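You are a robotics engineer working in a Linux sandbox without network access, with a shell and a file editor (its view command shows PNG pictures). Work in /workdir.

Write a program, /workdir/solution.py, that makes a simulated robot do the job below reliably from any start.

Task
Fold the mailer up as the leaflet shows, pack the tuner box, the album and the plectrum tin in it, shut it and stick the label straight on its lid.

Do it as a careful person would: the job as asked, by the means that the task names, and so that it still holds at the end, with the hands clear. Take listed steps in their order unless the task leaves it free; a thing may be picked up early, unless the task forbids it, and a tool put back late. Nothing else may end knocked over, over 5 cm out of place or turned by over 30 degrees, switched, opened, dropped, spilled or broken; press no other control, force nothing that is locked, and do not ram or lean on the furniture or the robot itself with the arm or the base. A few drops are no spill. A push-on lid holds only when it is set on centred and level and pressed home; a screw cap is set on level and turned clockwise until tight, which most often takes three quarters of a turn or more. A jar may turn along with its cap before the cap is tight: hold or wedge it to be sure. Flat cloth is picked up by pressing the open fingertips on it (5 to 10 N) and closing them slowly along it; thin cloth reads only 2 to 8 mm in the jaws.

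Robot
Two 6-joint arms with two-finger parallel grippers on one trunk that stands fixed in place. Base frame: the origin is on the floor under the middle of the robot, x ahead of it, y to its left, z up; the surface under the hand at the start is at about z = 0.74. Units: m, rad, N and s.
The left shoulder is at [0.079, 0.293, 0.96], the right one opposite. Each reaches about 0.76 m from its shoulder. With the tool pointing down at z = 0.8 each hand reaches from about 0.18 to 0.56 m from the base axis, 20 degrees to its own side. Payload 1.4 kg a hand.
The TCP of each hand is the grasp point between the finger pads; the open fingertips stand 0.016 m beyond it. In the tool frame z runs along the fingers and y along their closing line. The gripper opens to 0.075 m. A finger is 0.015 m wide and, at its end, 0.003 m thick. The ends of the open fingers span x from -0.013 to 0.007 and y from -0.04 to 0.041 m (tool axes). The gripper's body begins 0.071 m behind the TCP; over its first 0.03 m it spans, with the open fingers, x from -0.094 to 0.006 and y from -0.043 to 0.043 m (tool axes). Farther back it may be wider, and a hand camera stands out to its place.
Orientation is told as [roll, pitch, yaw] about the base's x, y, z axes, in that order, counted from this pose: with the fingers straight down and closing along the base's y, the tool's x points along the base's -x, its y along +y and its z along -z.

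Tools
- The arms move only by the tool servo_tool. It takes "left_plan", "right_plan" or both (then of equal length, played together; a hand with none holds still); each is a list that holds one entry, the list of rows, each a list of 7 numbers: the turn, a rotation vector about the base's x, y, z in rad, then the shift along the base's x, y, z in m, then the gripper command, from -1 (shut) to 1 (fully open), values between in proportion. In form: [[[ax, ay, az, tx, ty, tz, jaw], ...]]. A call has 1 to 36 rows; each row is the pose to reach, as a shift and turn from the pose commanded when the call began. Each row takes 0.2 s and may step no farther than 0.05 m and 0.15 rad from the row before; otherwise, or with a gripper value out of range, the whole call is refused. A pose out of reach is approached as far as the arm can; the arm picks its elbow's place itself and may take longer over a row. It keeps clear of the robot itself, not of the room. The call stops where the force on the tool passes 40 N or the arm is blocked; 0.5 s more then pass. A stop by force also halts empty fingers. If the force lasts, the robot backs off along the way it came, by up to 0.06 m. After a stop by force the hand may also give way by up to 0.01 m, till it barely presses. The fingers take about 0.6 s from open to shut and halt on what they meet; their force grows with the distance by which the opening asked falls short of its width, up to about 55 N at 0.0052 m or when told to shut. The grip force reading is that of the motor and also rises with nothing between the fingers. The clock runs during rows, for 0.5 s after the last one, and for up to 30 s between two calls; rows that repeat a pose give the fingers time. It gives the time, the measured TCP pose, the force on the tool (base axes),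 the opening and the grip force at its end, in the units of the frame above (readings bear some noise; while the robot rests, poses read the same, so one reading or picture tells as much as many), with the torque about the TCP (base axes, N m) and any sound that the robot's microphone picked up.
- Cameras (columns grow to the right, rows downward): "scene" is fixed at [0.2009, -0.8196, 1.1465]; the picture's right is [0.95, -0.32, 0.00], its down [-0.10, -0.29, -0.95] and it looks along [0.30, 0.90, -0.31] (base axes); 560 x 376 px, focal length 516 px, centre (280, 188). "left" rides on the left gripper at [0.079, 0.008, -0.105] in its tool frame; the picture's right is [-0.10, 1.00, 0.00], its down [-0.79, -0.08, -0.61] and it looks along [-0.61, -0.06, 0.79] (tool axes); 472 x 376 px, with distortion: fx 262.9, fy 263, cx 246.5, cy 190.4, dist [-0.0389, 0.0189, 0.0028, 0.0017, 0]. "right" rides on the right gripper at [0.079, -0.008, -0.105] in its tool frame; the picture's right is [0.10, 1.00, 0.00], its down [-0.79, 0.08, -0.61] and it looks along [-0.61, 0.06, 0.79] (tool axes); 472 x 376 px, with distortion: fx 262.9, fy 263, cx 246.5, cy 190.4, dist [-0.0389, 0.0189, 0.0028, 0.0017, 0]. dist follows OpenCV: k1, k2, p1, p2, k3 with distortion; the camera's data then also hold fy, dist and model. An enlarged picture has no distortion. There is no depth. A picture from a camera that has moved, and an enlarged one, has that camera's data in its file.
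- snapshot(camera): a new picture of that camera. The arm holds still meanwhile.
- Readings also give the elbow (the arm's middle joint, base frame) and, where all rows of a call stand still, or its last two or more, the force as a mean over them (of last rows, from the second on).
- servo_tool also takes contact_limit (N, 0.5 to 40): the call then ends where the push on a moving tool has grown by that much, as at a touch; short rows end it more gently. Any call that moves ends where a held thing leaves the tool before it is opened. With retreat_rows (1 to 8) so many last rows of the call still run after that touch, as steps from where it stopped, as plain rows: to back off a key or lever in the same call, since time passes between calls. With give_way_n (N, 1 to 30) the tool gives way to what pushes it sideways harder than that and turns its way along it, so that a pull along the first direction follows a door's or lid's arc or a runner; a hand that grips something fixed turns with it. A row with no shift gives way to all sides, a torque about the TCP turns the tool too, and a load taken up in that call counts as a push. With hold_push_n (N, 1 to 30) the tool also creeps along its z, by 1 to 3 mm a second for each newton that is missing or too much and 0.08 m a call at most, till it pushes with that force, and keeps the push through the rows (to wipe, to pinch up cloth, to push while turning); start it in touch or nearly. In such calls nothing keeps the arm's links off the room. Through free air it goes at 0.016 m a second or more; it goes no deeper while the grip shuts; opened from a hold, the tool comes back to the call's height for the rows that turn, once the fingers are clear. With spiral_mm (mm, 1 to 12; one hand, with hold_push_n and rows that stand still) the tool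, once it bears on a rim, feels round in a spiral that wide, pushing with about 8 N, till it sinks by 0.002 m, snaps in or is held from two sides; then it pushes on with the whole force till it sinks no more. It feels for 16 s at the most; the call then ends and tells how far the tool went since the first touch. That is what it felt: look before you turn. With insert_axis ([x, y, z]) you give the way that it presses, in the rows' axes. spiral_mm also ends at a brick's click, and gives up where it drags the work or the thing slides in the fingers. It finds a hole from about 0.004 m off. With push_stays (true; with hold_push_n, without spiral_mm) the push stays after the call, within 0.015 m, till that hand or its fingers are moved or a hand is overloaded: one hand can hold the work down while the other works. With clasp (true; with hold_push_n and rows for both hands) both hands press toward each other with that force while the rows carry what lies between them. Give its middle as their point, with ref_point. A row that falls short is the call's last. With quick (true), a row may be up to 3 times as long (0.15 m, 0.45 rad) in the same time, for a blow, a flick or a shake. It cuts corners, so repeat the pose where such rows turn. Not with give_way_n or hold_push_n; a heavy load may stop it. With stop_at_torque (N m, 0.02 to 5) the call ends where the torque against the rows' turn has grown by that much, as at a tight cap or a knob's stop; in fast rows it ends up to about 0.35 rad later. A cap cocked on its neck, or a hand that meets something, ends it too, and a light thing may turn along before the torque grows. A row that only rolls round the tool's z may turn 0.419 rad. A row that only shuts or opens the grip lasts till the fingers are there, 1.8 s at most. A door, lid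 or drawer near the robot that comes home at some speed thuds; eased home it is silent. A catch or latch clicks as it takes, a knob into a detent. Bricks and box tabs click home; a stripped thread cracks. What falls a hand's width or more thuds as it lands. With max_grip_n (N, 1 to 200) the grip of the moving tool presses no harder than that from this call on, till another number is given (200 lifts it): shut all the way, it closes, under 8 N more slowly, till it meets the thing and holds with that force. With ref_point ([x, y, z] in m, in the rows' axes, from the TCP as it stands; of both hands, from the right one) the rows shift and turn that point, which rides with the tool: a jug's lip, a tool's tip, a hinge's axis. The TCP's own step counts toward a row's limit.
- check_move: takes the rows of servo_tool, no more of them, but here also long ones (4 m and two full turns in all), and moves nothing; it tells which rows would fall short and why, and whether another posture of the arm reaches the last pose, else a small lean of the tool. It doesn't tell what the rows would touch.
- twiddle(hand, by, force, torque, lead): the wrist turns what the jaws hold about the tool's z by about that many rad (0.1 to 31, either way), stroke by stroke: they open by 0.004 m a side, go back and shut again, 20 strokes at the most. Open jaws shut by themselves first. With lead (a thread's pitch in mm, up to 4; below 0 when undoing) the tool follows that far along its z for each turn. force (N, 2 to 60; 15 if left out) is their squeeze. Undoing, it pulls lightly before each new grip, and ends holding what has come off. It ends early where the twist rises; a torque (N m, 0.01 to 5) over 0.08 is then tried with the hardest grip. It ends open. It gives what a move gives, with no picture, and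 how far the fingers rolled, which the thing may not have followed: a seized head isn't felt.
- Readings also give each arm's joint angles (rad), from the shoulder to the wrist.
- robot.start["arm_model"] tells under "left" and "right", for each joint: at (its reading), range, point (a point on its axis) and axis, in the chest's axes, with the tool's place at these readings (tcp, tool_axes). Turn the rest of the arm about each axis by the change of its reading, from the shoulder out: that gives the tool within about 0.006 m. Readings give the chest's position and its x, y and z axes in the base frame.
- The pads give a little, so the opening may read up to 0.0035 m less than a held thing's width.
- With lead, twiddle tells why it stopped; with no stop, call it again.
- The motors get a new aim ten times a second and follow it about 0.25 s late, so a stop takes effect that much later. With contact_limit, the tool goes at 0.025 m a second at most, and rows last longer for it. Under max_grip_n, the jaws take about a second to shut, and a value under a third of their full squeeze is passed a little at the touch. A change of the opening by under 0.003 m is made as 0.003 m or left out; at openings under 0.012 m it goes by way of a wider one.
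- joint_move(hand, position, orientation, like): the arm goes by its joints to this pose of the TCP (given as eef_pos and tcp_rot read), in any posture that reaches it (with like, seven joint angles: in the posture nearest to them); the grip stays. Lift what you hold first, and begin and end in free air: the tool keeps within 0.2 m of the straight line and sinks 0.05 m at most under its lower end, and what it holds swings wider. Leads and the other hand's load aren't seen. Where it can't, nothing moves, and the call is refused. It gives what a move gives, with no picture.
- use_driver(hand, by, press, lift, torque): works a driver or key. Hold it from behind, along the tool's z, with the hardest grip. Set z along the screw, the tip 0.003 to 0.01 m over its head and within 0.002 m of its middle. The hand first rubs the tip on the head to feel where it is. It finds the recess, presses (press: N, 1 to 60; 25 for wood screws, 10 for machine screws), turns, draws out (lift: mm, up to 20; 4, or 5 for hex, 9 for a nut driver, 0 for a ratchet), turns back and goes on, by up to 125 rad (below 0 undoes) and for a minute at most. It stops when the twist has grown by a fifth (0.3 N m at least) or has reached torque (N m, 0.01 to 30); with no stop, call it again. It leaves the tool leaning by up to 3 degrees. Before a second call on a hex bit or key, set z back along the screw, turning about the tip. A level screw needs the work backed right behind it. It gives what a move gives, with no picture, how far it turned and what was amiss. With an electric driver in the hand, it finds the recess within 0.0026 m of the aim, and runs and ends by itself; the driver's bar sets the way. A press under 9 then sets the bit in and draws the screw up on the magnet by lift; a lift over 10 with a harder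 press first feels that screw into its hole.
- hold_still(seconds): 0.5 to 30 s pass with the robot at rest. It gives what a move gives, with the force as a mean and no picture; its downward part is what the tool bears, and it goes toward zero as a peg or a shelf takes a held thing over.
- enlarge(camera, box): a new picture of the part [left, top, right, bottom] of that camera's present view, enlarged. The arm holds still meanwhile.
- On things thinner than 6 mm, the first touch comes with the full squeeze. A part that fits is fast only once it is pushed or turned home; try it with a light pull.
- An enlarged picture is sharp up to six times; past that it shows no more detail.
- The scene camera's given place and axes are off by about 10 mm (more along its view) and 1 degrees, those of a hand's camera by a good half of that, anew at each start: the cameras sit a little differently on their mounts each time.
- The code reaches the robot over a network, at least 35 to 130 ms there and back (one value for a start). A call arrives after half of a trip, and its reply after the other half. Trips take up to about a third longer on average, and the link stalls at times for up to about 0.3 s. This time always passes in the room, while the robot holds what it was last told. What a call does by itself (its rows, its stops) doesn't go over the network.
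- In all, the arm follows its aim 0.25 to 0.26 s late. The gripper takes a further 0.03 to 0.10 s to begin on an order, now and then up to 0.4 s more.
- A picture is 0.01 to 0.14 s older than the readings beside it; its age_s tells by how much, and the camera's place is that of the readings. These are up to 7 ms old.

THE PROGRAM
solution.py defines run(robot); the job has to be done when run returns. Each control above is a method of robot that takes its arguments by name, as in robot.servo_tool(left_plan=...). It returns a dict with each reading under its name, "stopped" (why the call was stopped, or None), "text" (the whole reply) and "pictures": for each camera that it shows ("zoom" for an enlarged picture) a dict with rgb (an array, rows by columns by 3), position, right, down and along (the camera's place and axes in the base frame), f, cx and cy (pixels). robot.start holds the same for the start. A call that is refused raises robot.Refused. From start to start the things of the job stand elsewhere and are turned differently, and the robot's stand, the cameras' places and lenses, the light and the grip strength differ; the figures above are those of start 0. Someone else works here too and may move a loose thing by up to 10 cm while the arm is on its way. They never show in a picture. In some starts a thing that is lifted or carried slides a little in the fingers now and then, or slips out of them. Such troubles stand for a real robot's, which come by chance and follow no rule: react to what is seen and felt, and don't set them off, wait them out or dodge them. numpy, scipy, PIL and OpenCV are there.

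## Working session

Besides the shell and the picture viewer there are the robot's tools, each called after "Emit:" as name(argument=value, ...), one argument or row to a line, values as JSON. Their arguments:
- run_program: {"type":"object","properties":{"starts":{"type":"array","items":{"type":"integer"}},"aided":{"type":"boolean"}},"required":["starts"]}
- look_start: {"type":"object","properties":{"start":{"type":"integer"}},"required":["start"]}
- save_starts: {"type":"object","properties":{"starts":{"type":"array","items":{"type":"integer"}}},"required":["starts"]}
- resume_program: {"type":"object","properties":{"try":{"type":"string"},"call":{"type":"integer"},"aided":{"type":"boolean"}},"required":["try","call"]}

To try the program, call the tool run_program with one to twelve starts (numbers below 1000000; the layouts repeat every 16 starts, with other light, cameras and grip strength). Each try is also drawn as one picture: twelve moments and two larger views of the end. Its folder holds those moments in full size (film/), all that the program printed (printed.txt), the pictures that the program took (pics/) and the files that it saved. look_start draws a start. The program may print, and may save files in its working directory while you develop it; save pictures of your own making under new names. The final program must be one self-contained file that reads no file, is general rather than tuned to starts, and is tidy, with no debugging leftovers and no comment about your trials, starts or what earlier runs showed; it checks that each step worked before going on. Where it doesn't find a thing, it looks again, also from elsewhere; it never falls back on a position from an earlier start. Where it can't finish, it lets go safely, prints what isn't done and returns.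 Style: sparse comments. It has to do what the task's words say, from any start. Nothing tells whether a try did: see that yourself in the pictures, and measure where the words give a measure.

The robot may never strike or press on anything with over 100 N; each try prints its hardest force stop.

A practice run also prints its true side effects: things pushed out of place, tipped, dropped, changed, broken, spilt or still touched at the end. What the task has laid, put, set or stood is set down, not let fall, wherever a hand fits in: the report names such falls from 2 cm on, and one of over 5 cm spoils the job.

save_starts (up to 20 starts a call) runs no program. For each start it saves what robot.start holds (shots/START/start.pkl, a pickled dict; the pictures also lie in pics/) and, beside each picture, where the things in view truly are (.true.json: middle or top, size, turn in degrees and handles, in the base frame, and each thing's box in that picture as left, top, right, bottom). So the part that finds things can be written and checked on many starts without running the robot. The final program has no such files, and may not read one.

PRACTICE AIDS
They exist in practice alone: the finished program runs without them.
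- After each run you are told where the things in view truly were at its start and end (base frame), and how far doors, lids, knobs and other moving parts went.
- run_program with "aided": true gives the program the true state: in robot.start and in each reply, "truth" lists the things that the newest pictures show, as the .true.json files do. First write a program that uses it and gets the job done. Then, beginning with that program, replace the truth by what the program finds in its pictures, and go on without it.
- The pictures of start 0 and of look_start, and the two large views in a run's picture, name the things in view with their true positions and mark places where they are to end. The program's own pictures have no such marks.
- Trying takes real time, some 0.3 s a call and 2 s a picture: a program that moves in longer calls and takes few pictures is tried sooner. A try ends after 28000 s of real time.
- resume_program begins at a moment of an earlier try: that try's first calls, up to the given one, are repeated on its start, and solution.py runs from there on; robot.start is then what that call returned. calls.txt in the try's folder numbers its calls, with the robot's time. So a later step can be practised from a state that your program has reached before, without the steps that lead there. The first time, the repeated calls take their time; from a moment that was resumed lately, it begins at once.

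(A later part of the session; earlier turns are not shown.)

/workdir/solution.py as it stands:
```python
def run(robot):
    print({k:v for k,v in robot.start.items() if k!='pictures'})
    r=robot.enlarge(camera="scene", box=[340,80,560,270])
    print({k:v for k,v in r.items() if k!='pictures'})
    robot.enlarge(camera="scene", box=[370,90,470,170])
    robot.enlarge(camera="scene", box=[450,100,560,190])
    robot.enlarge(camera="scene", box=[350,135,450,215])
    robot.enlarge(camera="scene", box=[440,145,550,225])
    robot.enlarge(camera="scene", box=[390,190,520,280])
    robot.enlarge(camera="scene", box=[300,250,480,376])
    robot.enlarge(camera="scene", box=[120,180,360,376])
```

View /workdir/pics/all0.png

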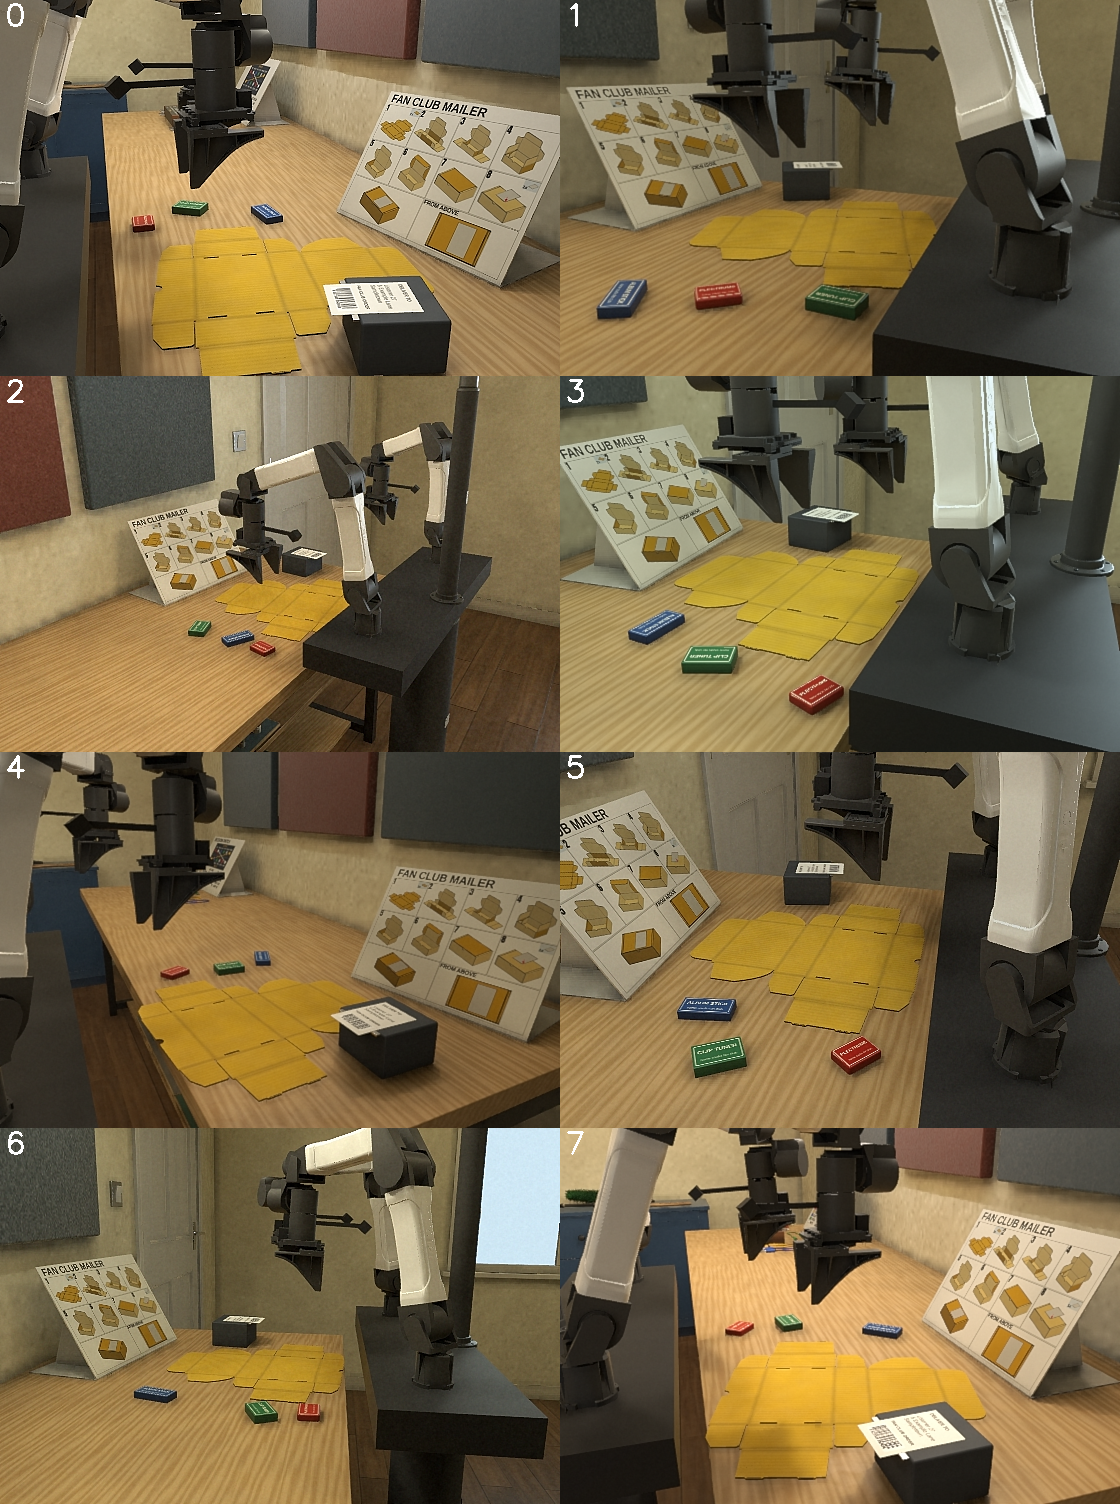

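View /workdir/pics/all1.png

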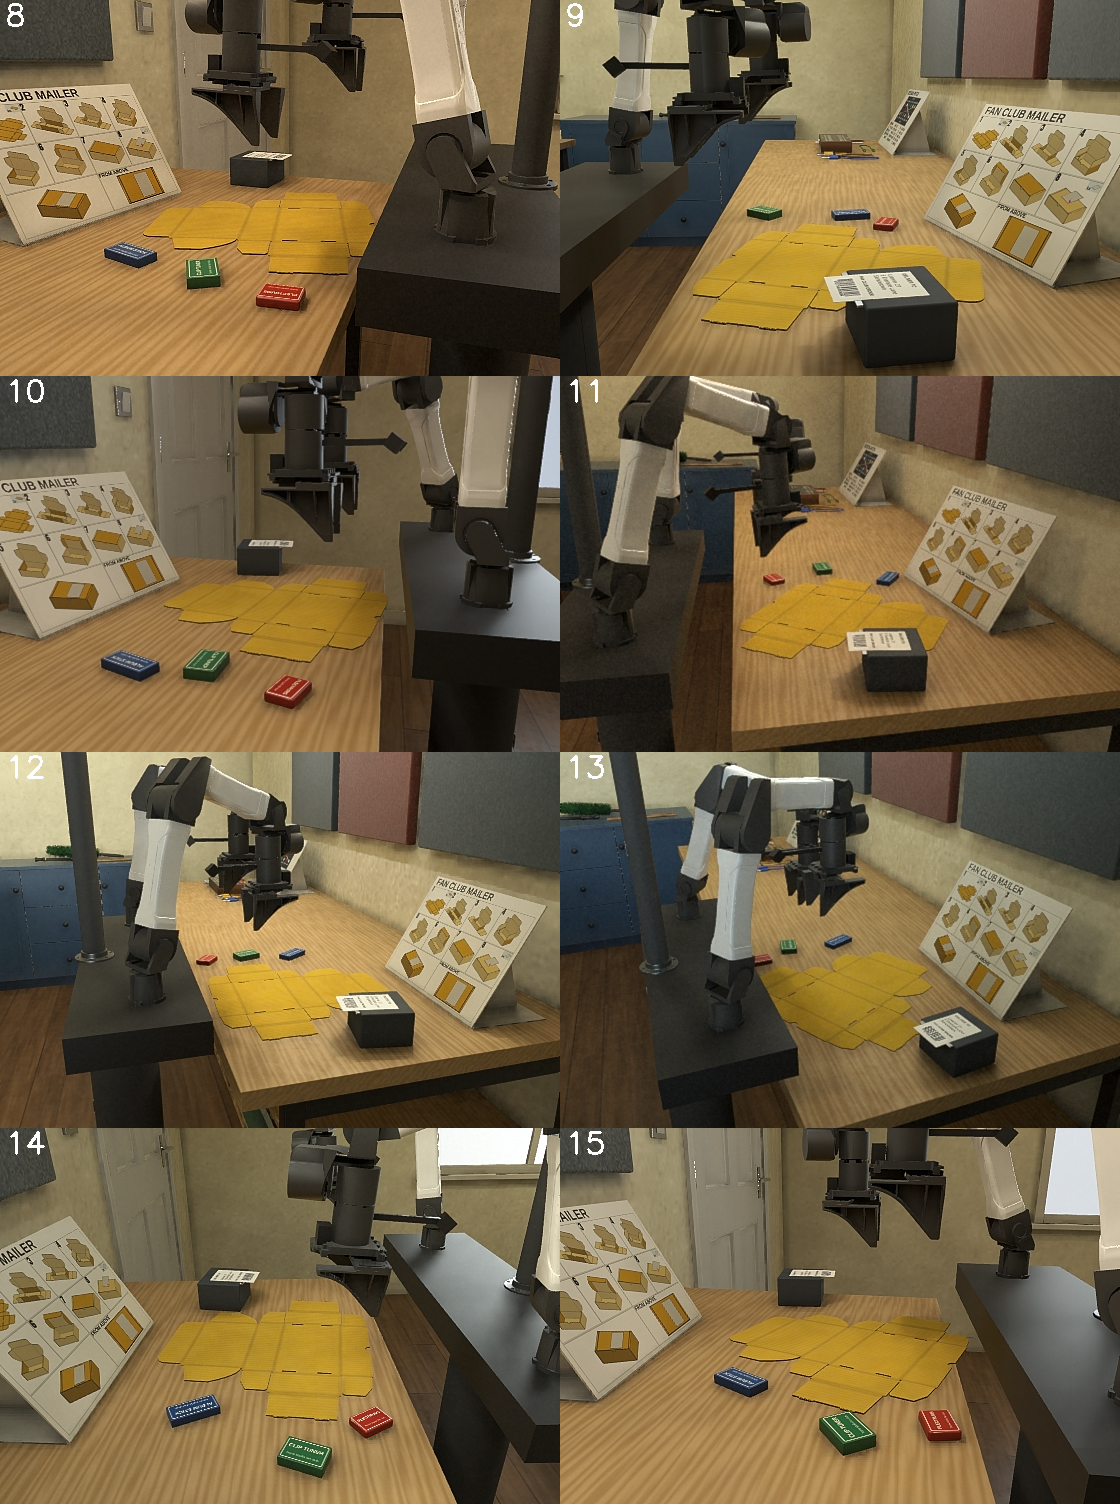

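```bash
cd /workdir; which gcc g++ cc clang; python3 -c "import matplotlib" ; mkdir -p src exp; cat > src/base.py <<'E'
import numpy as np
import cv2
from scipy.spatial.transform import Rotation as Rot
from scipy.optimize import least_squares

X, Y, Z = np.eye(3)
DOWN = np.diag([-1.0, 1.0, -1.0])
D = np.pi / 180


def rv(v):
    return cv2.Rodrigues(np.asarray(v, float))[0]


def logr(R):
    return Rot.from_matrix(R).as_rotvec()


def unit(v):
    v = np.asarray(v, float)
    return v / np.linalg.norm(v)


def pose(R, p):
    T = np.eye(4)
    T[:3, :3], T[:3, 3] = R, p
    return T


def inv(T):
    return pose(T[:3, :3].T, -T[:3, :3].T @ T[:3, 3])


def app(T, P):
    return np.asarray(P, float) @ T[:3, :3].T + T[:3, 3]


def turn(axis, point, angle):
    R = rv(np.asarray(axis, float) * angle)
    return pose(R, np.asarray(point, float) - R @ point)


class Chain:
    """Forward and inverse kinematics of one arm."""

    def __init__(self, model, chest):
        self.idx = [i for i, a in enumerate(model["axis"]) if np.linalg.norm(a) > 0.5]
        self.axis = [unit(model["axis"][i]) for i in self.idx]
        self.point = [np.array(model["point"][i]) + chest for i in self.idx]
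        self.q0 = np.array(model["at"])[self.idx]
        self.lo, self.hi = np.array(model["range"])[self.idx].T
        U, _, V = np.linalg.svd(np.array(model["tool_axes"]).T)
        self.T0 = pose(U @ V, np.array(model["tcp"]) + chest)

    def fk(self, q, jac=False):
        T, axes, points = np.eye(4), [], []
        for a, p, d in zip(self.axis, self.point, q - self.q0):
            axes.append(T[:3, :3] @ a)
            points.append(app(T, p))
            T = T @ turn(a, p, d)
        T = T @ self.T0
        if not jac:
            return T
        axes, points = np.array(axes), np.array(points)
        return T, np.vstack([np.cross(axes, T[:3, 3] - points).T, axes.T]), points

    def ik(self, T, q=None, margin=0.03):
        q = (self.q0 if q is None else q).copy()
        w = np.array([1, 1, 1, 0.2, 0.2, 0.2])
        for _ in range(60):
            F, J, _ = self.fk(q, True)
            e = w * np.r_[T[:3, 3] - F[:3, 3], logr(T[:3, :3] @ F[:3, :3].T)]
            if np.linalg.norm(e) < 1e-4:
                break
            J = J * w[:, None]
            dq = np.linalg.solve(J.T @ J + 2e-4 * np.eye(6), J.T @ e)
            q = np.clip(q + dq / max(1, np.abs(dq).max() / 0.4), self.lo + margin, self.hi - margin)
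        return q, np.linalg.norm(e)
E
cat > src/dev.py <<'E'
import pickle
def rd(r,h):
    return pose(Rot.from_euler('xyz',r[h+'_tcp_rot']).as_matrix()@DOWN, r[h+'_eef_pos'])
class Dev:
    def __init__(s,robot):
        s.robot=robot; s.r=robot.start; s.n=0; s.log=[]
        s.cmd={h:rd(s.r,h) for h in('left','right')}
        s.jaw={h:min(1,s.r[h+'_width']/0.0375-1) for h in('left','right')}
    def meas(s,h): return rd(s.r,h)
    def rebase(s,h): s.cmd[h]=s.meas(h)
    def go(s,speed=0.03,rs=0.12,hold=0,kw={},**tg):
        # tg: left=[(T,jaw),...]
        k=max(len(v) for v in tg.values()); rows={h:[] for h in tg}
        cur={h:(s.cmd[h],s.jaw[h]) for h in tg}
        for i in range(k):
            nx={h:(tg[h][min(i,len(tg[h])-1)]) for h in tg}
            nx={h:(cur[h][0] if T is None else T,cur[h][1] if j is None else j) for h,(T,j) in nx.items()}
            n=max(max(1,int(np.ceil(np.linalg.norm(nx[h][0][:3,3]-cur[h][0][:3,3])/speed)),int(np.ceil(np.linalg.norm(logr(nx[h][0][:3,:3]@cur[h][0][:3,:3].T))/rs))) for h in tg)
            for h in tg:
                A,B=cur[h][0],nx[h][0]; w=logr(B[:3,:3]@A[:3,:3].T)
                for t in np.arange(1,n+1)/n:
                    rows[h].append((pose(rv(w*t)@A[:3,:3],A[:3,3]+t*(B[:3,3]-A[:3,3])),nx[h][1]))
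            cur=nx
        for h in tg: rows[h]+=[rows[h][-1]]*hold
        N=len(rows[h])
        for a in range(0,N,36):
            arg={}
            for h in tg:
                C=s.cmd[h]
                arg[h+'_plan']=[[[*map(float,logr(T[:3,:3]@C[:3,:3].T)),*map(float,T[:3,3]-C[:3,3]),float(j)] for T,j in rows[h][a:a+36]]]
                s.cmd[h],s.jaw[h]=rows[h][a:a+36][-1]
            s.r=s.robot.servo_tool(**arg,**kw)
            if s.r['stopped']:
                print('STOP',s.r['stopped'])
                for h in tg: s.rebase(h)
                break
        return s.r
    def show(s,tag=''):
        o=f"{tag} t={s.r['time_s']}"
        for h in('left','right'):
            M=s.meas(h);C=s.cmd[h]
            o+=f" | {h[0]} p{M[:3,3].round(4)} dp{((M[:3,3]-C[:3,3])*1000).round(1)} dr{(logr(M[:3,:3]@C[:3,:3].T)/D).round(1)} F{s.r[h+'_ft_force']} w{s.r[h+'_width']}"
        print(o,[l for l in s.r['text'].split('\n') if 'sound' in l.lower() or 'heard' in l.lower()])
    def snap(s,cam,box=None,tag=''):
        r=s.robot.snapshot(camera=cam) if box is None else s.robot.enlarge(camera=cam,box=list(box))
        s.log.append(dict(tag=tag,cam=cam,box=box,r=dict(s.r,pictures=None),pic=r['pictures'],truth=r.get('truth')))
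        if r.get('truth'): print('   ',tag,{t['name'].replace('mailer ',''):t['now'] for t in r['truth'] if 'now' in t},[(t['centre'],t['yaw'],t['tilt']) for t in r['truth'] if t['name']=='mailer'])
        return r
    def save(s): pickle.dump(s.log,open('log.pkl','wb'))
def tool(z,x,p):
    z=unit(z); x=unit(np.asarray(x,float)-z*np.dot(x,z))
    return pose(np.c_[x,np.cross(z,x),z],p)
E
cat > exp/e1.py <<'E'
def run(robot):
    d=Dev(robot)
    d.go(left=[(tool(-Z,-X,[0.3,0.35,0.98]),1)],right=[(tool(-Z,-X,[0.35,-0.12,0.95]),1)]); d.show()
    print(d.r['text'], d.r.keys(), d.r['pictures'].keys())
    for p,zz in (([0.33,-0.07,0.90],[-0.3,0,-1]),([0.45,-0.1,0.90],[0,0,-1]),([0.38,-0.2,0.84],[-0.3,0,-1])):
        d.go(right=[(tool(zz,-X,p),1)]); d.show()
        d.snap('right')
        d.snap('right',[0,0,260,207]); d.snap('right',[212,0,472,207])
    d.go(right=[(tool(-Z,-X,[0.36,-0.2,0.85]),1)]); d.show()
    d.snap('scene')
    d.go(right=[(tool(-Z,-X,[0.36,-0.2,0.85]),-1)]); d.show()
    d.snap('right');d.snap('scene')
    d.go(right=[(tool(-Z,Y,[0.36,-0.2,0.85]),-1)]); d.show()
    d.snap('scene')
    d.go(right=[(tool(-Z,Y,[0.36,-0.2,0.85]),1)]); d.show()
    d.snap('scene')
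    d.save()
E
cat > mk.sh <<'E'
#!/bin/bash
cat "$@" > /workdir/solution.py; python3 -m py_compile /workdir/solution.py
E
chmod +x mk.sh; ./mk.sh src/base.py src/dev.py exp/e1.py
```

```text
which: no gcc in (/usr/local/sbin:/usr/local/bin:/usr/sbin:/usr/bin:/sbin:/bin)
which: no g++ in (/usr/local/sbin:/usr/local/bin:/usr/sbin:/usr/bin:/sbin:/bin)
which: no cc in (/usr/local/sbin:/usr/local/bin:/usr/sbin:/usr/bin:/sbin:/bin)
which: no clang in (/usr/local/sbin:/usr/local/bin:/usr/sbin:/usr/bin:/sbin:/bin)
Traceback (most recent call last):
  File "<string>", line 1, in <module>
    import matplotlib
ModuleNotFoundError: No module named 'matplotlib'
```

Emit:
run_program(
  starts=[0],
  aided=true,
)

```text
start 0: the program ran to its end; ended at 15 s after 22 calls; force stops 0; side effects: none; picture: runs/003_start0/film.png
truly, at the start (base frame, m): mailer middle [0.388, -0.068, 0.741], turned -99.0 degrees; tuner box middle [0.375, 0.299, 0.749], turned -35.0 degrees; mailer inside top [0.392, -0.069, 0.743], turned -99.0 degrees; album middle [0.529, 0.209, 0.748], turned -82.0 degrees; plectrum tin middle [0.264, 0.238, 0.748], turned -91.0 degrees; label middle [0.512, -0.298, 0.815], turned -105.0 degrees; mailer front wall middle [0.292, -0.053, 0.741], turned to 0.0 degrees (shut 90.0, open 0.0); mailer left inner wall middle [0.421, 0.139, 0.742], turned to 0.0 degrees (shut 90.0, open 0.0); mailer left wall top middle [0.416, 0.105, 0.742], turned to 0.0 degrees (shut 90.0, open 0.0); mailer right front ear middle [0.272, -0.186, 0.741], turned to 0.0 degrees (shut 90.0, open 0.0); mailer left front ear middle [0.314, 0.08, 0.742], turned to 0.0 degrees (shut 90.0, open 0.0); mailer left outer wall middle [0.41, 0.07, 0.741], turned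 to 0.0 degrees (shut 90.0, open 0.0); mailer right outer wall middle [0.366, -0.206, 0.742], turned to 0.0 degrees (shut 90.0, open 0.0); mailer right wall top middle [0.361, -0.241, 0.742], turned to 0.0 degrees (shut 90.0, open 0.0); mailer right inner wall middle [0.356, -0.275, 0.742], turned to 0.0 degrees (shut 90.0, open 0.0); mailer back wall middle [0.485, -0.083, 0.741], turned to 0.0 degrees (shut 90.0, open 0.0)
truly, at the end (base frame, m): mailer middle [0.388, -0.068, 0.741], turned -99.0 degrees; tuner box middle [0.375, 0.299, 0.749], turned -35.0 degrees; mailer inside top [0.392, -0.069, 0.743], turned -99.0 degrees; album middle [0.529, 0.209, 0.748], turned -82.0 degrees; plectrum tin middle [0.264, 0.238, 0.748], turned -91.0 degrees; label middle [0.512, -0.298, 0.815], turned -105.0 degrees; mailer right outer wall middle [0.366, -0.206, 0.742], turned to 0.0 degrees (shut 90.0, open 0.0); mailer right wall top middle [0.361, -0.241, 0.742], turned to 0.0 degrees (shut 90.0, open 0.0); mailer right inner wall middle [0.356, -0.275, 0.742], turned to 0.0 degrees (shut 90.0, open 0.0); mailer right front ear middle [0.272, -0.186, 0.741], turned to 0.0 degrees (shut 90.0, open 0.0); mailer right back ear middle [0.463, -0.216, 0.741], turned to 0.0 degrees (shut 90.0, open 0.0); mailer front wall middle [0.292, -0.053, 0.741], turned to 0.0 degrees (shut 90.0, open 0.0); mailer back wall middle [0.485, -0.083, 0.741], turned to 0.0 degrees (shut 90.0, open 0.0); label feeder middle [0.537, -0.305, 0.777], turned -105.0 degrees; mailer right lid wing middle [0.563, -0.218, 0.741], turned to -0.0 degrees (shut 90.0, open 0.0); mailer lid middle [0.58, -0.098, 0.741], turned to 0.0 degrees (shut 90.0, open 0.0)
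truly, parts that move: mailer front wall turns from 90 (shut) to 0 (open) degrees: 0 at the start, 0 to 0 on the way, 0 at the end; mailer left inner wall turns from 90 (shut) to 0 (open) degrees: 0 at the start, 0 to 0 on the way, 0 at the end; mailer left wall top turns from 90 (shut) to 0 (open) degrees: 0 at the start, 0 to 0 on the way, 0 at the end; mailer right front ear turns from 90 (shut) to 0 (open) degrees: 0 at the start, 0 to 0 on the way, 0 at the end; mailer left front ear turns from 90 (shut) to 0 (open) degrees: 0 at the start, 0 to 0 on the way, 0 at the end; mailer left outer wall turns from 90 (shut) to 0 (open) degrees: 0 at the start, 0 to 0 on the way, 0 at the end; mailer right outer wall turns from 90 (shut) to 0 (open) degrees: 0 at the start, 0 to 0 on the way, 0 at the end; mailer right wall top turns from 90 (shut) to 0 (open) degrees: 0 at the start, 0 to 0 on the way, 0 at the end
all': 0.0, 'right lid wing': -0.0, 'lid': 0.0} [([0.388, -0.068, 0.741], -99.0, 0)]
     {'right outer wall': 0.0, 'right wall top': 0.0, 'right inner wall': 0.0, 'right back ear': 0.0, 'right front ear': 0.0, 'back wall': 0.0, 'front wall': 0.0, 'right lid wing': -0.0, 'lid': 0.0} [([0.388, -0.068, 0.741], -99.0, 0)]
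     {'right outer wall': 0.0, 'right wall top': 0.0, 'right inner wall': 0.0, 'right back ear': 0.0, 'right front ear': 0.0, 'back wall': 0.0, 'front wall': 0.0, 'right lid wing': -0.0, 'lid': 0.0} [([0.388, -0.068, 0.741], -99.0, 0)]
 t=8.3 | l p[0.3064 0.3486 0.9785] dp[ 6.4 -1.4 -1.5] dr[ 0.  -0.3  0.6] F[2.7, 1.1, 0.2] w0.075 | r p[ 0.3501 -0.2016  0.8458] dp[-9.9 -1.6 -4.2] dr[0.2 3.9 0.5] F[2.1, -0.4, -0.5] w0.075 []
     {'right outer wall': 0.0, 'right wall top': 0.0, 'right inner wall': 0.0, 'right front ear': 0.0, 'right back ear': 0.0, 'front wall': 0.0, 'back wall': 0.0, 'right lid wing': -0.0, 'lid': 0.0} [([0.388, -0.068, 0.741], -99.0, 0)]
 t=9.6 | l p[0.3063 0.3486 0.9785] dp[ 6.3 -1.4 -1.5] dr[ 0.  -0.3  0.6] F[3.0, -0.7, 0.5] w0.075 | r p[ 0.3559 -0.2004  0.8428] dp[-4.1 -0.4 -7.2] dr[0.4 2.3 0.3] F[2.9, 0.3, -0.1] w0.0 []
     {'right outer wall': 0.0, 'right wall top': 0.0, 'right inner wall': 0.0, 'right front ear': 0.0, 'right back ear': 0.0, 'front wall': 0.0, 'back wall': 0.0, 'right lid wing': -0.0, 'lid': 0.0} [([0.388, -0.068, 0.741], -99.0, 0)]
     {'right outer wall': 0.0, 'right wall top': 0.0, 'right inner wall': 0.0, 'right front ear': 0.0, 'right back ear': 0.0, 'front wall': 0.0, 'back wall': 0.0, 'right lid wing': -0.0, 'lid': 0.0} [([0.388, -0.068, 0.741], -99.0, 0)]
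 t=13.2 | l p[0.306  0.3486 0.9784] dp[ 6.  -1.4 -1.6] dr[ 0.  -0.3  0.6] F[2.1, 0.3, 0.0] w0.075 | r p[ 0.3541 -0.1968  0.8447] dp[-5.9  3.2 -5.3] dr[0.4 2.4 2.3] F[2.7, 0.0, -0.3] w0.0 []
     {'right outer wall': 0.0, 'right wall top': 0.0, 'right inner wall': 0.0, 'right front ear': 0.0, 'right back ear': 0.0, 'front wall': 0.0, 'back wall': 0.0, 'right lid wing': -0.0, 'lid': 0.0} [([0.388, -0.068, 0.741], -99.0, 0)]
 t=14.4 | l p[0.3059 0.3486 0.9784] dp[ 5.9 -1.4 -1.6] dr[ 0.  -0.3  0.6] F[1.6, 0.4, -0.1] w0.075 | r p[ 0.3549 -0.1968  0.8447] dp[-5.1  3.2 -5.3] dr[0.5 2.  1. ] F[2.7, 1.0, 0.8] w0.075 []
     {'right outer wall': 0.0, 'right wall top': 0.0, 'right inner wall': 0.0, 'right front ear': 0.0, 'right back ear': 0.0, 'front wall': 0.0, 'back wall': 0.0, 'right lid wing': -0.0, 'lid': 0.0} [([0.388, -0.068, 0.741], -99.0, 0)]
```

```bash
cd /workdir; ls runs/*/ runs/003*/pics | tr '\n' ' '; ls
```

```text
runs/002_start0/: calls.txt film film.png pics printed.txt solution.py  runs/003_start0/: calls.txt film film.png log.pkl pics printed.txt solution.py  runs/003_start0/pics: 000_left.json 000_left.png 000_right.json 000_right.png 000_scene.json 000_scene.png 003_right.json 003_right.png 004_zoom.json 004_zoom.png 005_zoom.json 005_zoom.png 007_right.json 007_right.png 009_zoom.json 009_zoom.png 010_zoom.json 010_zoom.png 012_right.json 012_right.png 013_zoom.json 013_zoom.png 014_zoom.json 014_zoom.png 016_scene.json 016_scene.png 018_right.json 018_right.png 019_scene.json 019_scene.png 021_scene.json 021_scene.png 023_scene.json 023_scene.png __pycache__
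exp
mk.sh
pics
runs
shots
solution.py
src
start0
```

```bash
cd /workdir; grep -v "^     {" runs/003_start0/printed.txt | cut -c1-400; cat runs/003_start0/calls.txt | tr '\n' ';'; cat > mont.py <<'E'
import sys,cv2,numpy as np,glob
# mont.py out cols scale files...
out,cols,sc=sys.argv[1],int(sys.argv[2]),float(sys.argv[3]); ims=[]
for f in sys.argv[4:]:
    im=cv2.imread(f); im=cv2.resize(im,None,fx=sc,fy=sc,interpolation=cv2.INTER_AREA if sc<1 else cv2.INTER_CUBIC)
    cv2.putText(im,f.split('/')[-1][:-4],(3,14),0,0.45,(255,255,0),1); ims.append(im)
H=max(i.shape[0] for i in ims);W=max(i.shape[1] for i in ims)
M=np.zeros((H*((len(ims)+cols-1)//cols),W*cols,3),np.uint8)
for k,i in enumerate(ims): M[k//cols*H:k//cols*H+i.shape[0],k%cols*W:k%cols*W+i.shape[1]]=i
cv2.imwrite(out,M)
E
cd runs/003_start0/pics; python3 /workdir/mont.py /workdir/pics/m.png 3 1 003_right.png 007_right.png 012_right.png 018_right.png 004_zoom.png 010_zoom.png 019_scene.png 021_scene.png 023_scene.png
```

```text
 t=2.0 | l p[0.3082 0.348  0.9793] dp[ 8.2 -2.  -0.7] dr[ 0.  -0.6  1.6] F[1.6, 0.5, 1.0] w0.075 | r p[ 0.3493 -0.1169  0.9522] dp[-0.7  3.1  2.2] dr[ 1.2 -1.1 -0.4] F[-2.9, -0.4, -0.7] w0.075 []
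time_s: 2.0
left_eef_pos: [0.3082, 0.348, 0.9793]
left_tcp_rot: [0.0, -0.01, 0.028]
left_ft_force: [1.6, 0.5, 1.0]
left_wrist_torque: [-0.05, -0.04, 0.06]
left_width: 0.075
left_grip_force: 0.0
left_joint angles: [-0.168, 0.08, 0.0, 1.744, 1.307, 1.571, -0.138]
left_elbow: [0.1011, 0.307, 1.223]
right_eef_pos: [0.3493, -0.1169, 0.9522]
right_tcp_rot: [0.021, -0.019, -0.007]
right_ft_force: [-2.9, -0.4, -0.7]
right_wrist_torque: [0.05, 0.02, -0.01]
right_width: 0.075
right_grip_force: 0.1
right_joint angles: [0.499, 0.394, 0.0, 1.457, 1.262, 1.562, 0.504]
right_elbow: [0.167, -0.242, 1.204]
left joints allow a turn about the tool's z of: [1.92, -2.269]
right joints allow a turn about the tool's z of: [1.571, -2.618]
chest position: [-0.0001, 0.0, 0.96]
chest axes: [[1.0, 0.0, 0.0], [0.0, 1.0, 0.0], [0.0, 0.0, 1.0]] dict_keys(['stopped', 'text', 'time_s', 'left_eef_pos', 'left_tcp_rot', 'left_ft_force', 'left_wrist_torque', 'left_width', 'left_grip_force', 'left_joint angles', 'left_elbow', 'right_eef_pos', 'right_tcp_rot', 'right_ft_force', 'right_wrist_torque', 'right_width', 'right_grip_force', 'right_joint angles', 'right_elbow', "left joints
 t=3.1 | l p[0.307  0.3488 0.9786] dp[ 7.  -1.2 -1.4] dr[ 0.  -0.4  0.6] F[2.4, -0.3, 1.0] w0.075 | r p[ 0.338  -0.0775  0.8989] dp[ 8.  -7.5 -1.1] dr[ 0.  -2.6  0.9] F[-2.3, -1.1, -1.7] w0.075 []
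 t=5.0 | l p[0.3068 0.3488 0.9785] dp[ 6.8 -1.2 -1.5] dr[ 0.  -0.4  0.6] F[2.4, -1.4, 1.0] w0.075 | r p[ 0.4429 -0.0953  0.9117] dp[-7.1  4.7 11.7] dr[ 1.2  0.3 -0.8] F[-3.8, -1.2, -0.5] w0.075 []
 t=6.8 | l p[0.3066 0.3488 0.9785] dp[ 6.6 -1.2 -1.5] dr[ 0.  -0.3  0.6] F[2.9, 0.3, 0.2] w0.075 | r p[ 0.3758 -0.2031  0.8351] dp[-4.2 -3.1 -4.9] dr[-2.2  2.1 -0.8] F[1.6, 0.4, 0.9] w0.075 []
 t=8.3 | l p[0.3064 0.3486 0.9785] dp[ 6.4 -1.4 -1.5] dr[ 0.  -0.3  0.6] F[2.7, 1.1, 0.2] w0.075 | r p[ 0.3501 -0.2016  0.8458] dp[-9.9 -1.6 -4.2] dr[0.2 3.9 0.5] F[2.1, -0.4, -0.5] w0.075 []
 t=9.6 | l p[0.3063 0.3486 0.9785] dp[ 6.3 -1.4 -1.5] dr[ 0.  -0.3  0.6] F[3.0, -0.7, 0.5] w0.075 | r p[ 0.3559 -0.2004  0.8428] dp[-4.1 -0.4 -7.2] dr[0.4 2.3 0.3] F[2.9, 0.3, -0.1] w0.0 []
 t=13.2 | l p[0.306  0.3486 0.9784] dp[ 6.  -1.4 -1.6] dr[ 0.  -0.3  0.6] F[2.1, 0.3, 0.0] w0.075 | r p[ 0.3541 -0.1968  0.8447] dp[-5.9  3.2 -5.3] dr[0.4 2.4 2.3] F[2.7, 0.0, -0.3] w0.0 []
 t=14.4 | l p[0.3059 0.3486 0.9784] dp[ 5.9 -1.4 -1.6] dr[ 0.  -0.3  0.6] F[1.6, 0.4, -0.1] w0.075 | r p[ 0.3549 -0.1968  0.8447] dp[-5.1  3.2 -5.3] dr[0.5 2.  1. ] F[2.7, 1.0, 0.8] w0.075 []
1 2.0 s servo_tool;2 3.1 s servo_tool;3 3.2 s snapshot;4 3.3 s enlarge;5 3.4 s enlarge;6 5.0 s servo_tool;7 5.1 s snapshot;8 5.2 s enlarge;9 5.3 s enlarge;10 6.8 s servo_tool;11 6.9 s snapshot;12 7.0 s enlarge;13 7.1 s enlarge;14 8.3 s servo_tool;15 8.4 s snapshot;16 9.6 s servo_tool;17 9.7 s snapshot;18 9.8 s snapshot;19 13.2 s servo_tool;20 13.3 s snapshot;21 14.4 s servo_tool;22 14.5 s snapshot;
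```

View /workdir/pics/m.png

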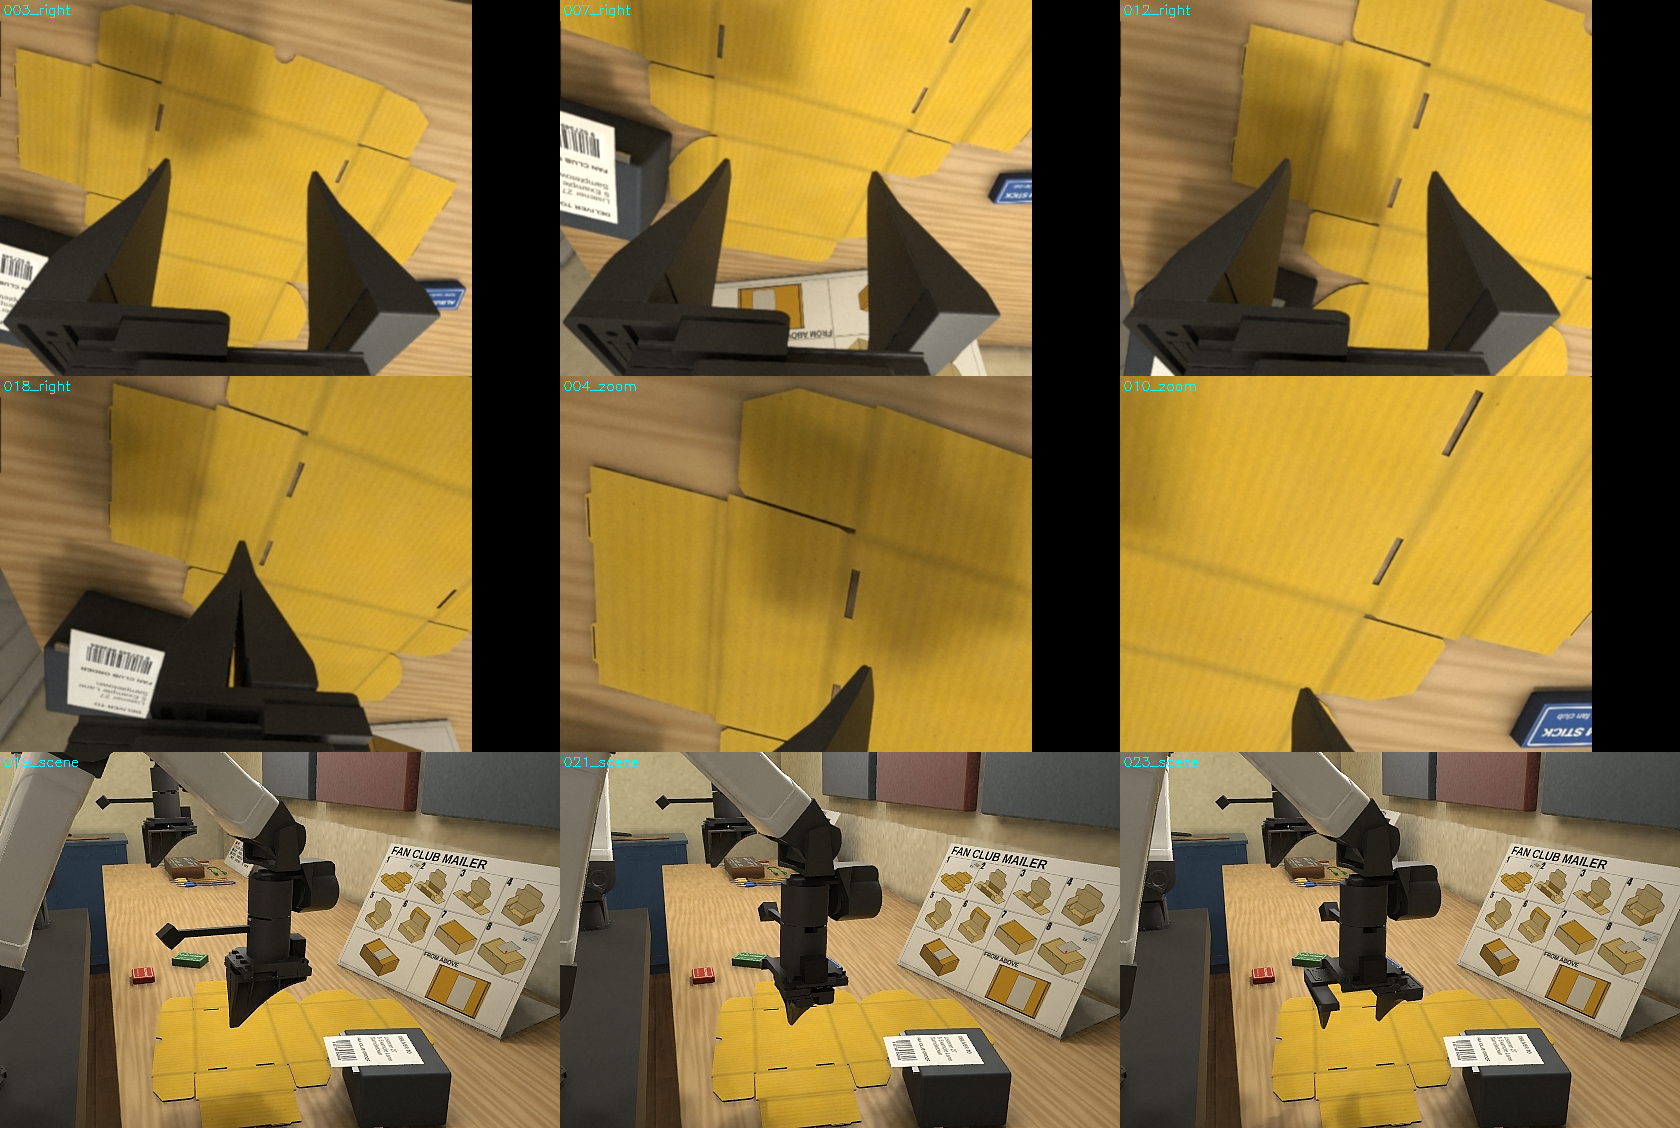

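```bash
cd /workdir; cat > /tmp/g.py <<'E'
import pickle,json,numpy as np,glob,collections
A=collections.defaultdict(list)
S=[]
for s in range(16):
    T={}
    for c in ['scene','left','right']:
        for t in json.load(open(f'shots/{s}/pics/000_{c}.true.json'))['things']: T[t['name']]=t
    S.append(T)
T={}
for l in pickle.load(open('runs/003_start0/log.pkl','rb')):
    for t in l['truth']: T[t['name']]=t
S.append({**S[0],**T})
for T in S:
    c=np.array(T['mailer']['centre']); 
    try: v=np.array(T['mailer left inner wall']['centre'])-T['mailer right inner wall']['centre']
    except: continue
    v[2]=0; v/=np.linalg.norm(v); u=np.cross(v,[0,0,1]); R=np.array([u,v,[0,0,1]])
    c[2]=0.74
    for n,t in T.items():
        if n.startswith('mailer'):
            for k in('centre','pivot','handles'):
                if k in t: A[n,k].append(R@(np.ravel(t[k])-c))
for k in sorted(A): print(k,len(A[k]),(np.mean(A[k],0)*1000).round(1),(np.std(A[k],0)*1000).round(1))
E
python3 /tmp/g.py
cat > /tmp/r.py <<'E'
import pickle,numpy as np,cv2,sys
sys.path.insert(0,'src')
from base import *
L=pickle.load(open('runs/003_start0/log.pkl','rb'))
def rect(p,M,u0=-0.16,u1=0.36,v0=-0.27,v1=0.27,s=0.0006):
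    u,v=np.meshgrid(np.arange(u1,u0,-s),np.arange(v1,v0,-s),indexing='ij')
    P=app(M,np.stack([u,v,0*u+0.003],-1))
    Q=(P-p['position'])@np.array([p['right'],p['down'],p['along']]).T
    x,y=Q[...,0]/Q[...,2],Q[...,1]/Q[...,2]
    if 'dist' in p:
        k1,k2,p1,p2,k3=p['dist'];r=x*x+y*y;f=1+k1*r+k2*r*r
        x,y=x*f+2*p1*x*y+p2*(r+2*x*x),y*f+p1*(r+2*y*y)+2*p2*x*y
    return cv2.remap(p['rgb'],(x*p['f']+p['cx']).astype('f'),(y*p.get('fy',p['f'])+p['cy']).astype('f'),cv2.INTER_CUBIC)
M=pose(rv(Z*-9.1*D),[0.388,-0.068,0.74])
a=rect(L[0]['pic']['right'],M); b=rect(L[-1]['pic']['scene'],M)
cv2.imwrite('pics/m.png',np.hstack([a,b])[:,:,::-1])
print(L[1]['pic']['zoom'].keys(),L[1]['pic']['zoom']['rgb'].shape,L[1]['pic']['zoom']['f'],L[1]['pic']['zoom']['cx'],L[1]['pic']['zoom']['cy'])
E
python3 /tmp/r.py
```

```text
('mailer', 'centre') 9 [0. 0. 1.] [0. 0. 0.]
('mailer back wall', 'centre') 6 [98.1 -0.1  1. ] [0.1 0.4 0. ]
('mailer back wall', 'pivot') 6 [66.7  0.   1. ] [0.3 0.5 0. ]
('mailer front wall', 'centre') 8 [-97.4  -0.2   1. ] [0.4 0.3 0. ]
('mailer front wall', 'pivot') 8 [-66.2  -0.1   1. ] [0.5 0.3 0. ]
('mailer left back ear', 'centre') 4 [ 96.9 134.8   1. ] [0.4 0.1 0. ]
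('mailer left back ear', 'handles') 4 [ 92.7 159.1   1. ] [0.6 0.2 0. ]
('mailer left back ear', 'pivot') 4 [ 98.7 104.7   1. ] [0.3 0.3 0. ]
('mailer left front ear', 'centre') 8 [-96.6 134.9   1.3] [0.4 0.3 0.4]
('mailer left front ear', 'handles') 8 [-92.6 159.2   1.4] [0.5 0.4 0.5]
('mailer left front ear', 'pivot') 8 [-98.9 104.9   1. ] [0.4 0.2 0. ]
('mailer left inner wall', 'centre') 9 [1.000e-01 2.092e+02 1.300e+00] [0.3 0.3 0.5]
('mailer left inner wall', 'handles') 9 [ -0.  232.4   1.3] [0.4 0.3 0.5]
('mailer left inner wall', 'pivot') 9 [  0.2 178.    1.3] [0.3 0.2 0.5]
('mailer left lid wing', 'centre') 2 [195.8 120.2   1. ] [0.3 0.1 0. ]
('mailer left lid wing', 'handles') 2 [210.  142.8   1. ] [0.3 0.5 0. ]
('mailer left lid wing', 'pivot') 2 [192.2  96.5   1. ] [0.  0.1 0. ]
('mailer left outer wall', 'centre') 7 [ -0.  140.    1.1] [0.3 0.3 0.3]
('mailer left outer wall', 'pivot') 7 [1.000e-01 1.081e+02 1.000e+00] [0.4 0.2 0. ]
('mailer left wall top', 'centre') 9 [1.000e-01 1.749e+02 1.300e+00] [0.6 0.3 0.5]
('mailer left wall top', 'pivot') 9 [  0.2 171.2   1.3] [0.3 0.3 0.5]
('mailer lid', 'centre') 1 [1.943e+02 1.000e-01 1.000e+00] [0. 0. 0.]
('mailer lid', 'pivot') 1 [1.296e+02 1.000e-01 1.000e+00] [0. 0. 0.]
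('mailer right back ear', 'centre') 5 [  96.8 -134.7    1.2] [0.4 0.2 0.4]
('mailer right back ear', 'handles') 5 [  93.1 -159.5    1.4] [0.5 0.3 0.5]
('mailer right back ear', 'pivot') 5 [  98.7 -104.8    1.2] [0.4 0.2 0.4]
('mailer right front ear', 'centre') 8 [ -96.5 -134.8    1. ] [0.3 0.3 0. ]
('mailer right front ear', 'handles') 8 [ -92.6 -159.4    1. ] [0.3 0.3 0. ]
('mailer right front ear', 'pivot') 8 [ -98.9 -104.9    1. ] [0.3 0.4 0. ]
('mailer right inner wall', 'centre') 9 [ 1.000e-01 -2.093e+02  1.300e+00] [0.3 0.4 0.5]
('mailer right inner wall', 'handles') 9 [-1.000e-01 -2.324e+02  1.300e+00] [0.4 0.5 0.5]
('mailer right inner wall', 'pivot') 9 [   0.2 -178.3    1.3] [0.5 0.3 0.5]
('mailer right lid wing', 'centre') 1 [ 196.1 -121.     1. ] [0. 0. 0.]
('mailer right lid wing', 'handles') 1 [ 210.7 -143.     1. ] [0. 0. 0.]
('mailer right lid wing', 'pivot') 1 [193.4 -97.2   1. ] [0. 0. 0.]
('mailer right outer wall', 'centre') 7 [-1.000e-01 -1.398e+02  1.400e+00] [0.5 0.2 0.5]
('mailer right outer wall', 'pivot') 7 [-1.000e-01 -1.083e+02  1.000e+00] [0.4 0.2 0. ]
('mailer right wall top', 'centre') 9 [  -0.2 -175.3    1.3] [0.4 0.2 0.5]
('mailer right wall top', 'pivot') 9 [ 1.000e-01 -1.712e+02  1.300e+00] [0.5 0.2 0.5]
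dict_keys(['position', 'right', 'down', 'along', 'f', 'cx', 'cy', 'age_s', 'rgb']) (376, 472, 3) 465.0 448.0 346.7
```

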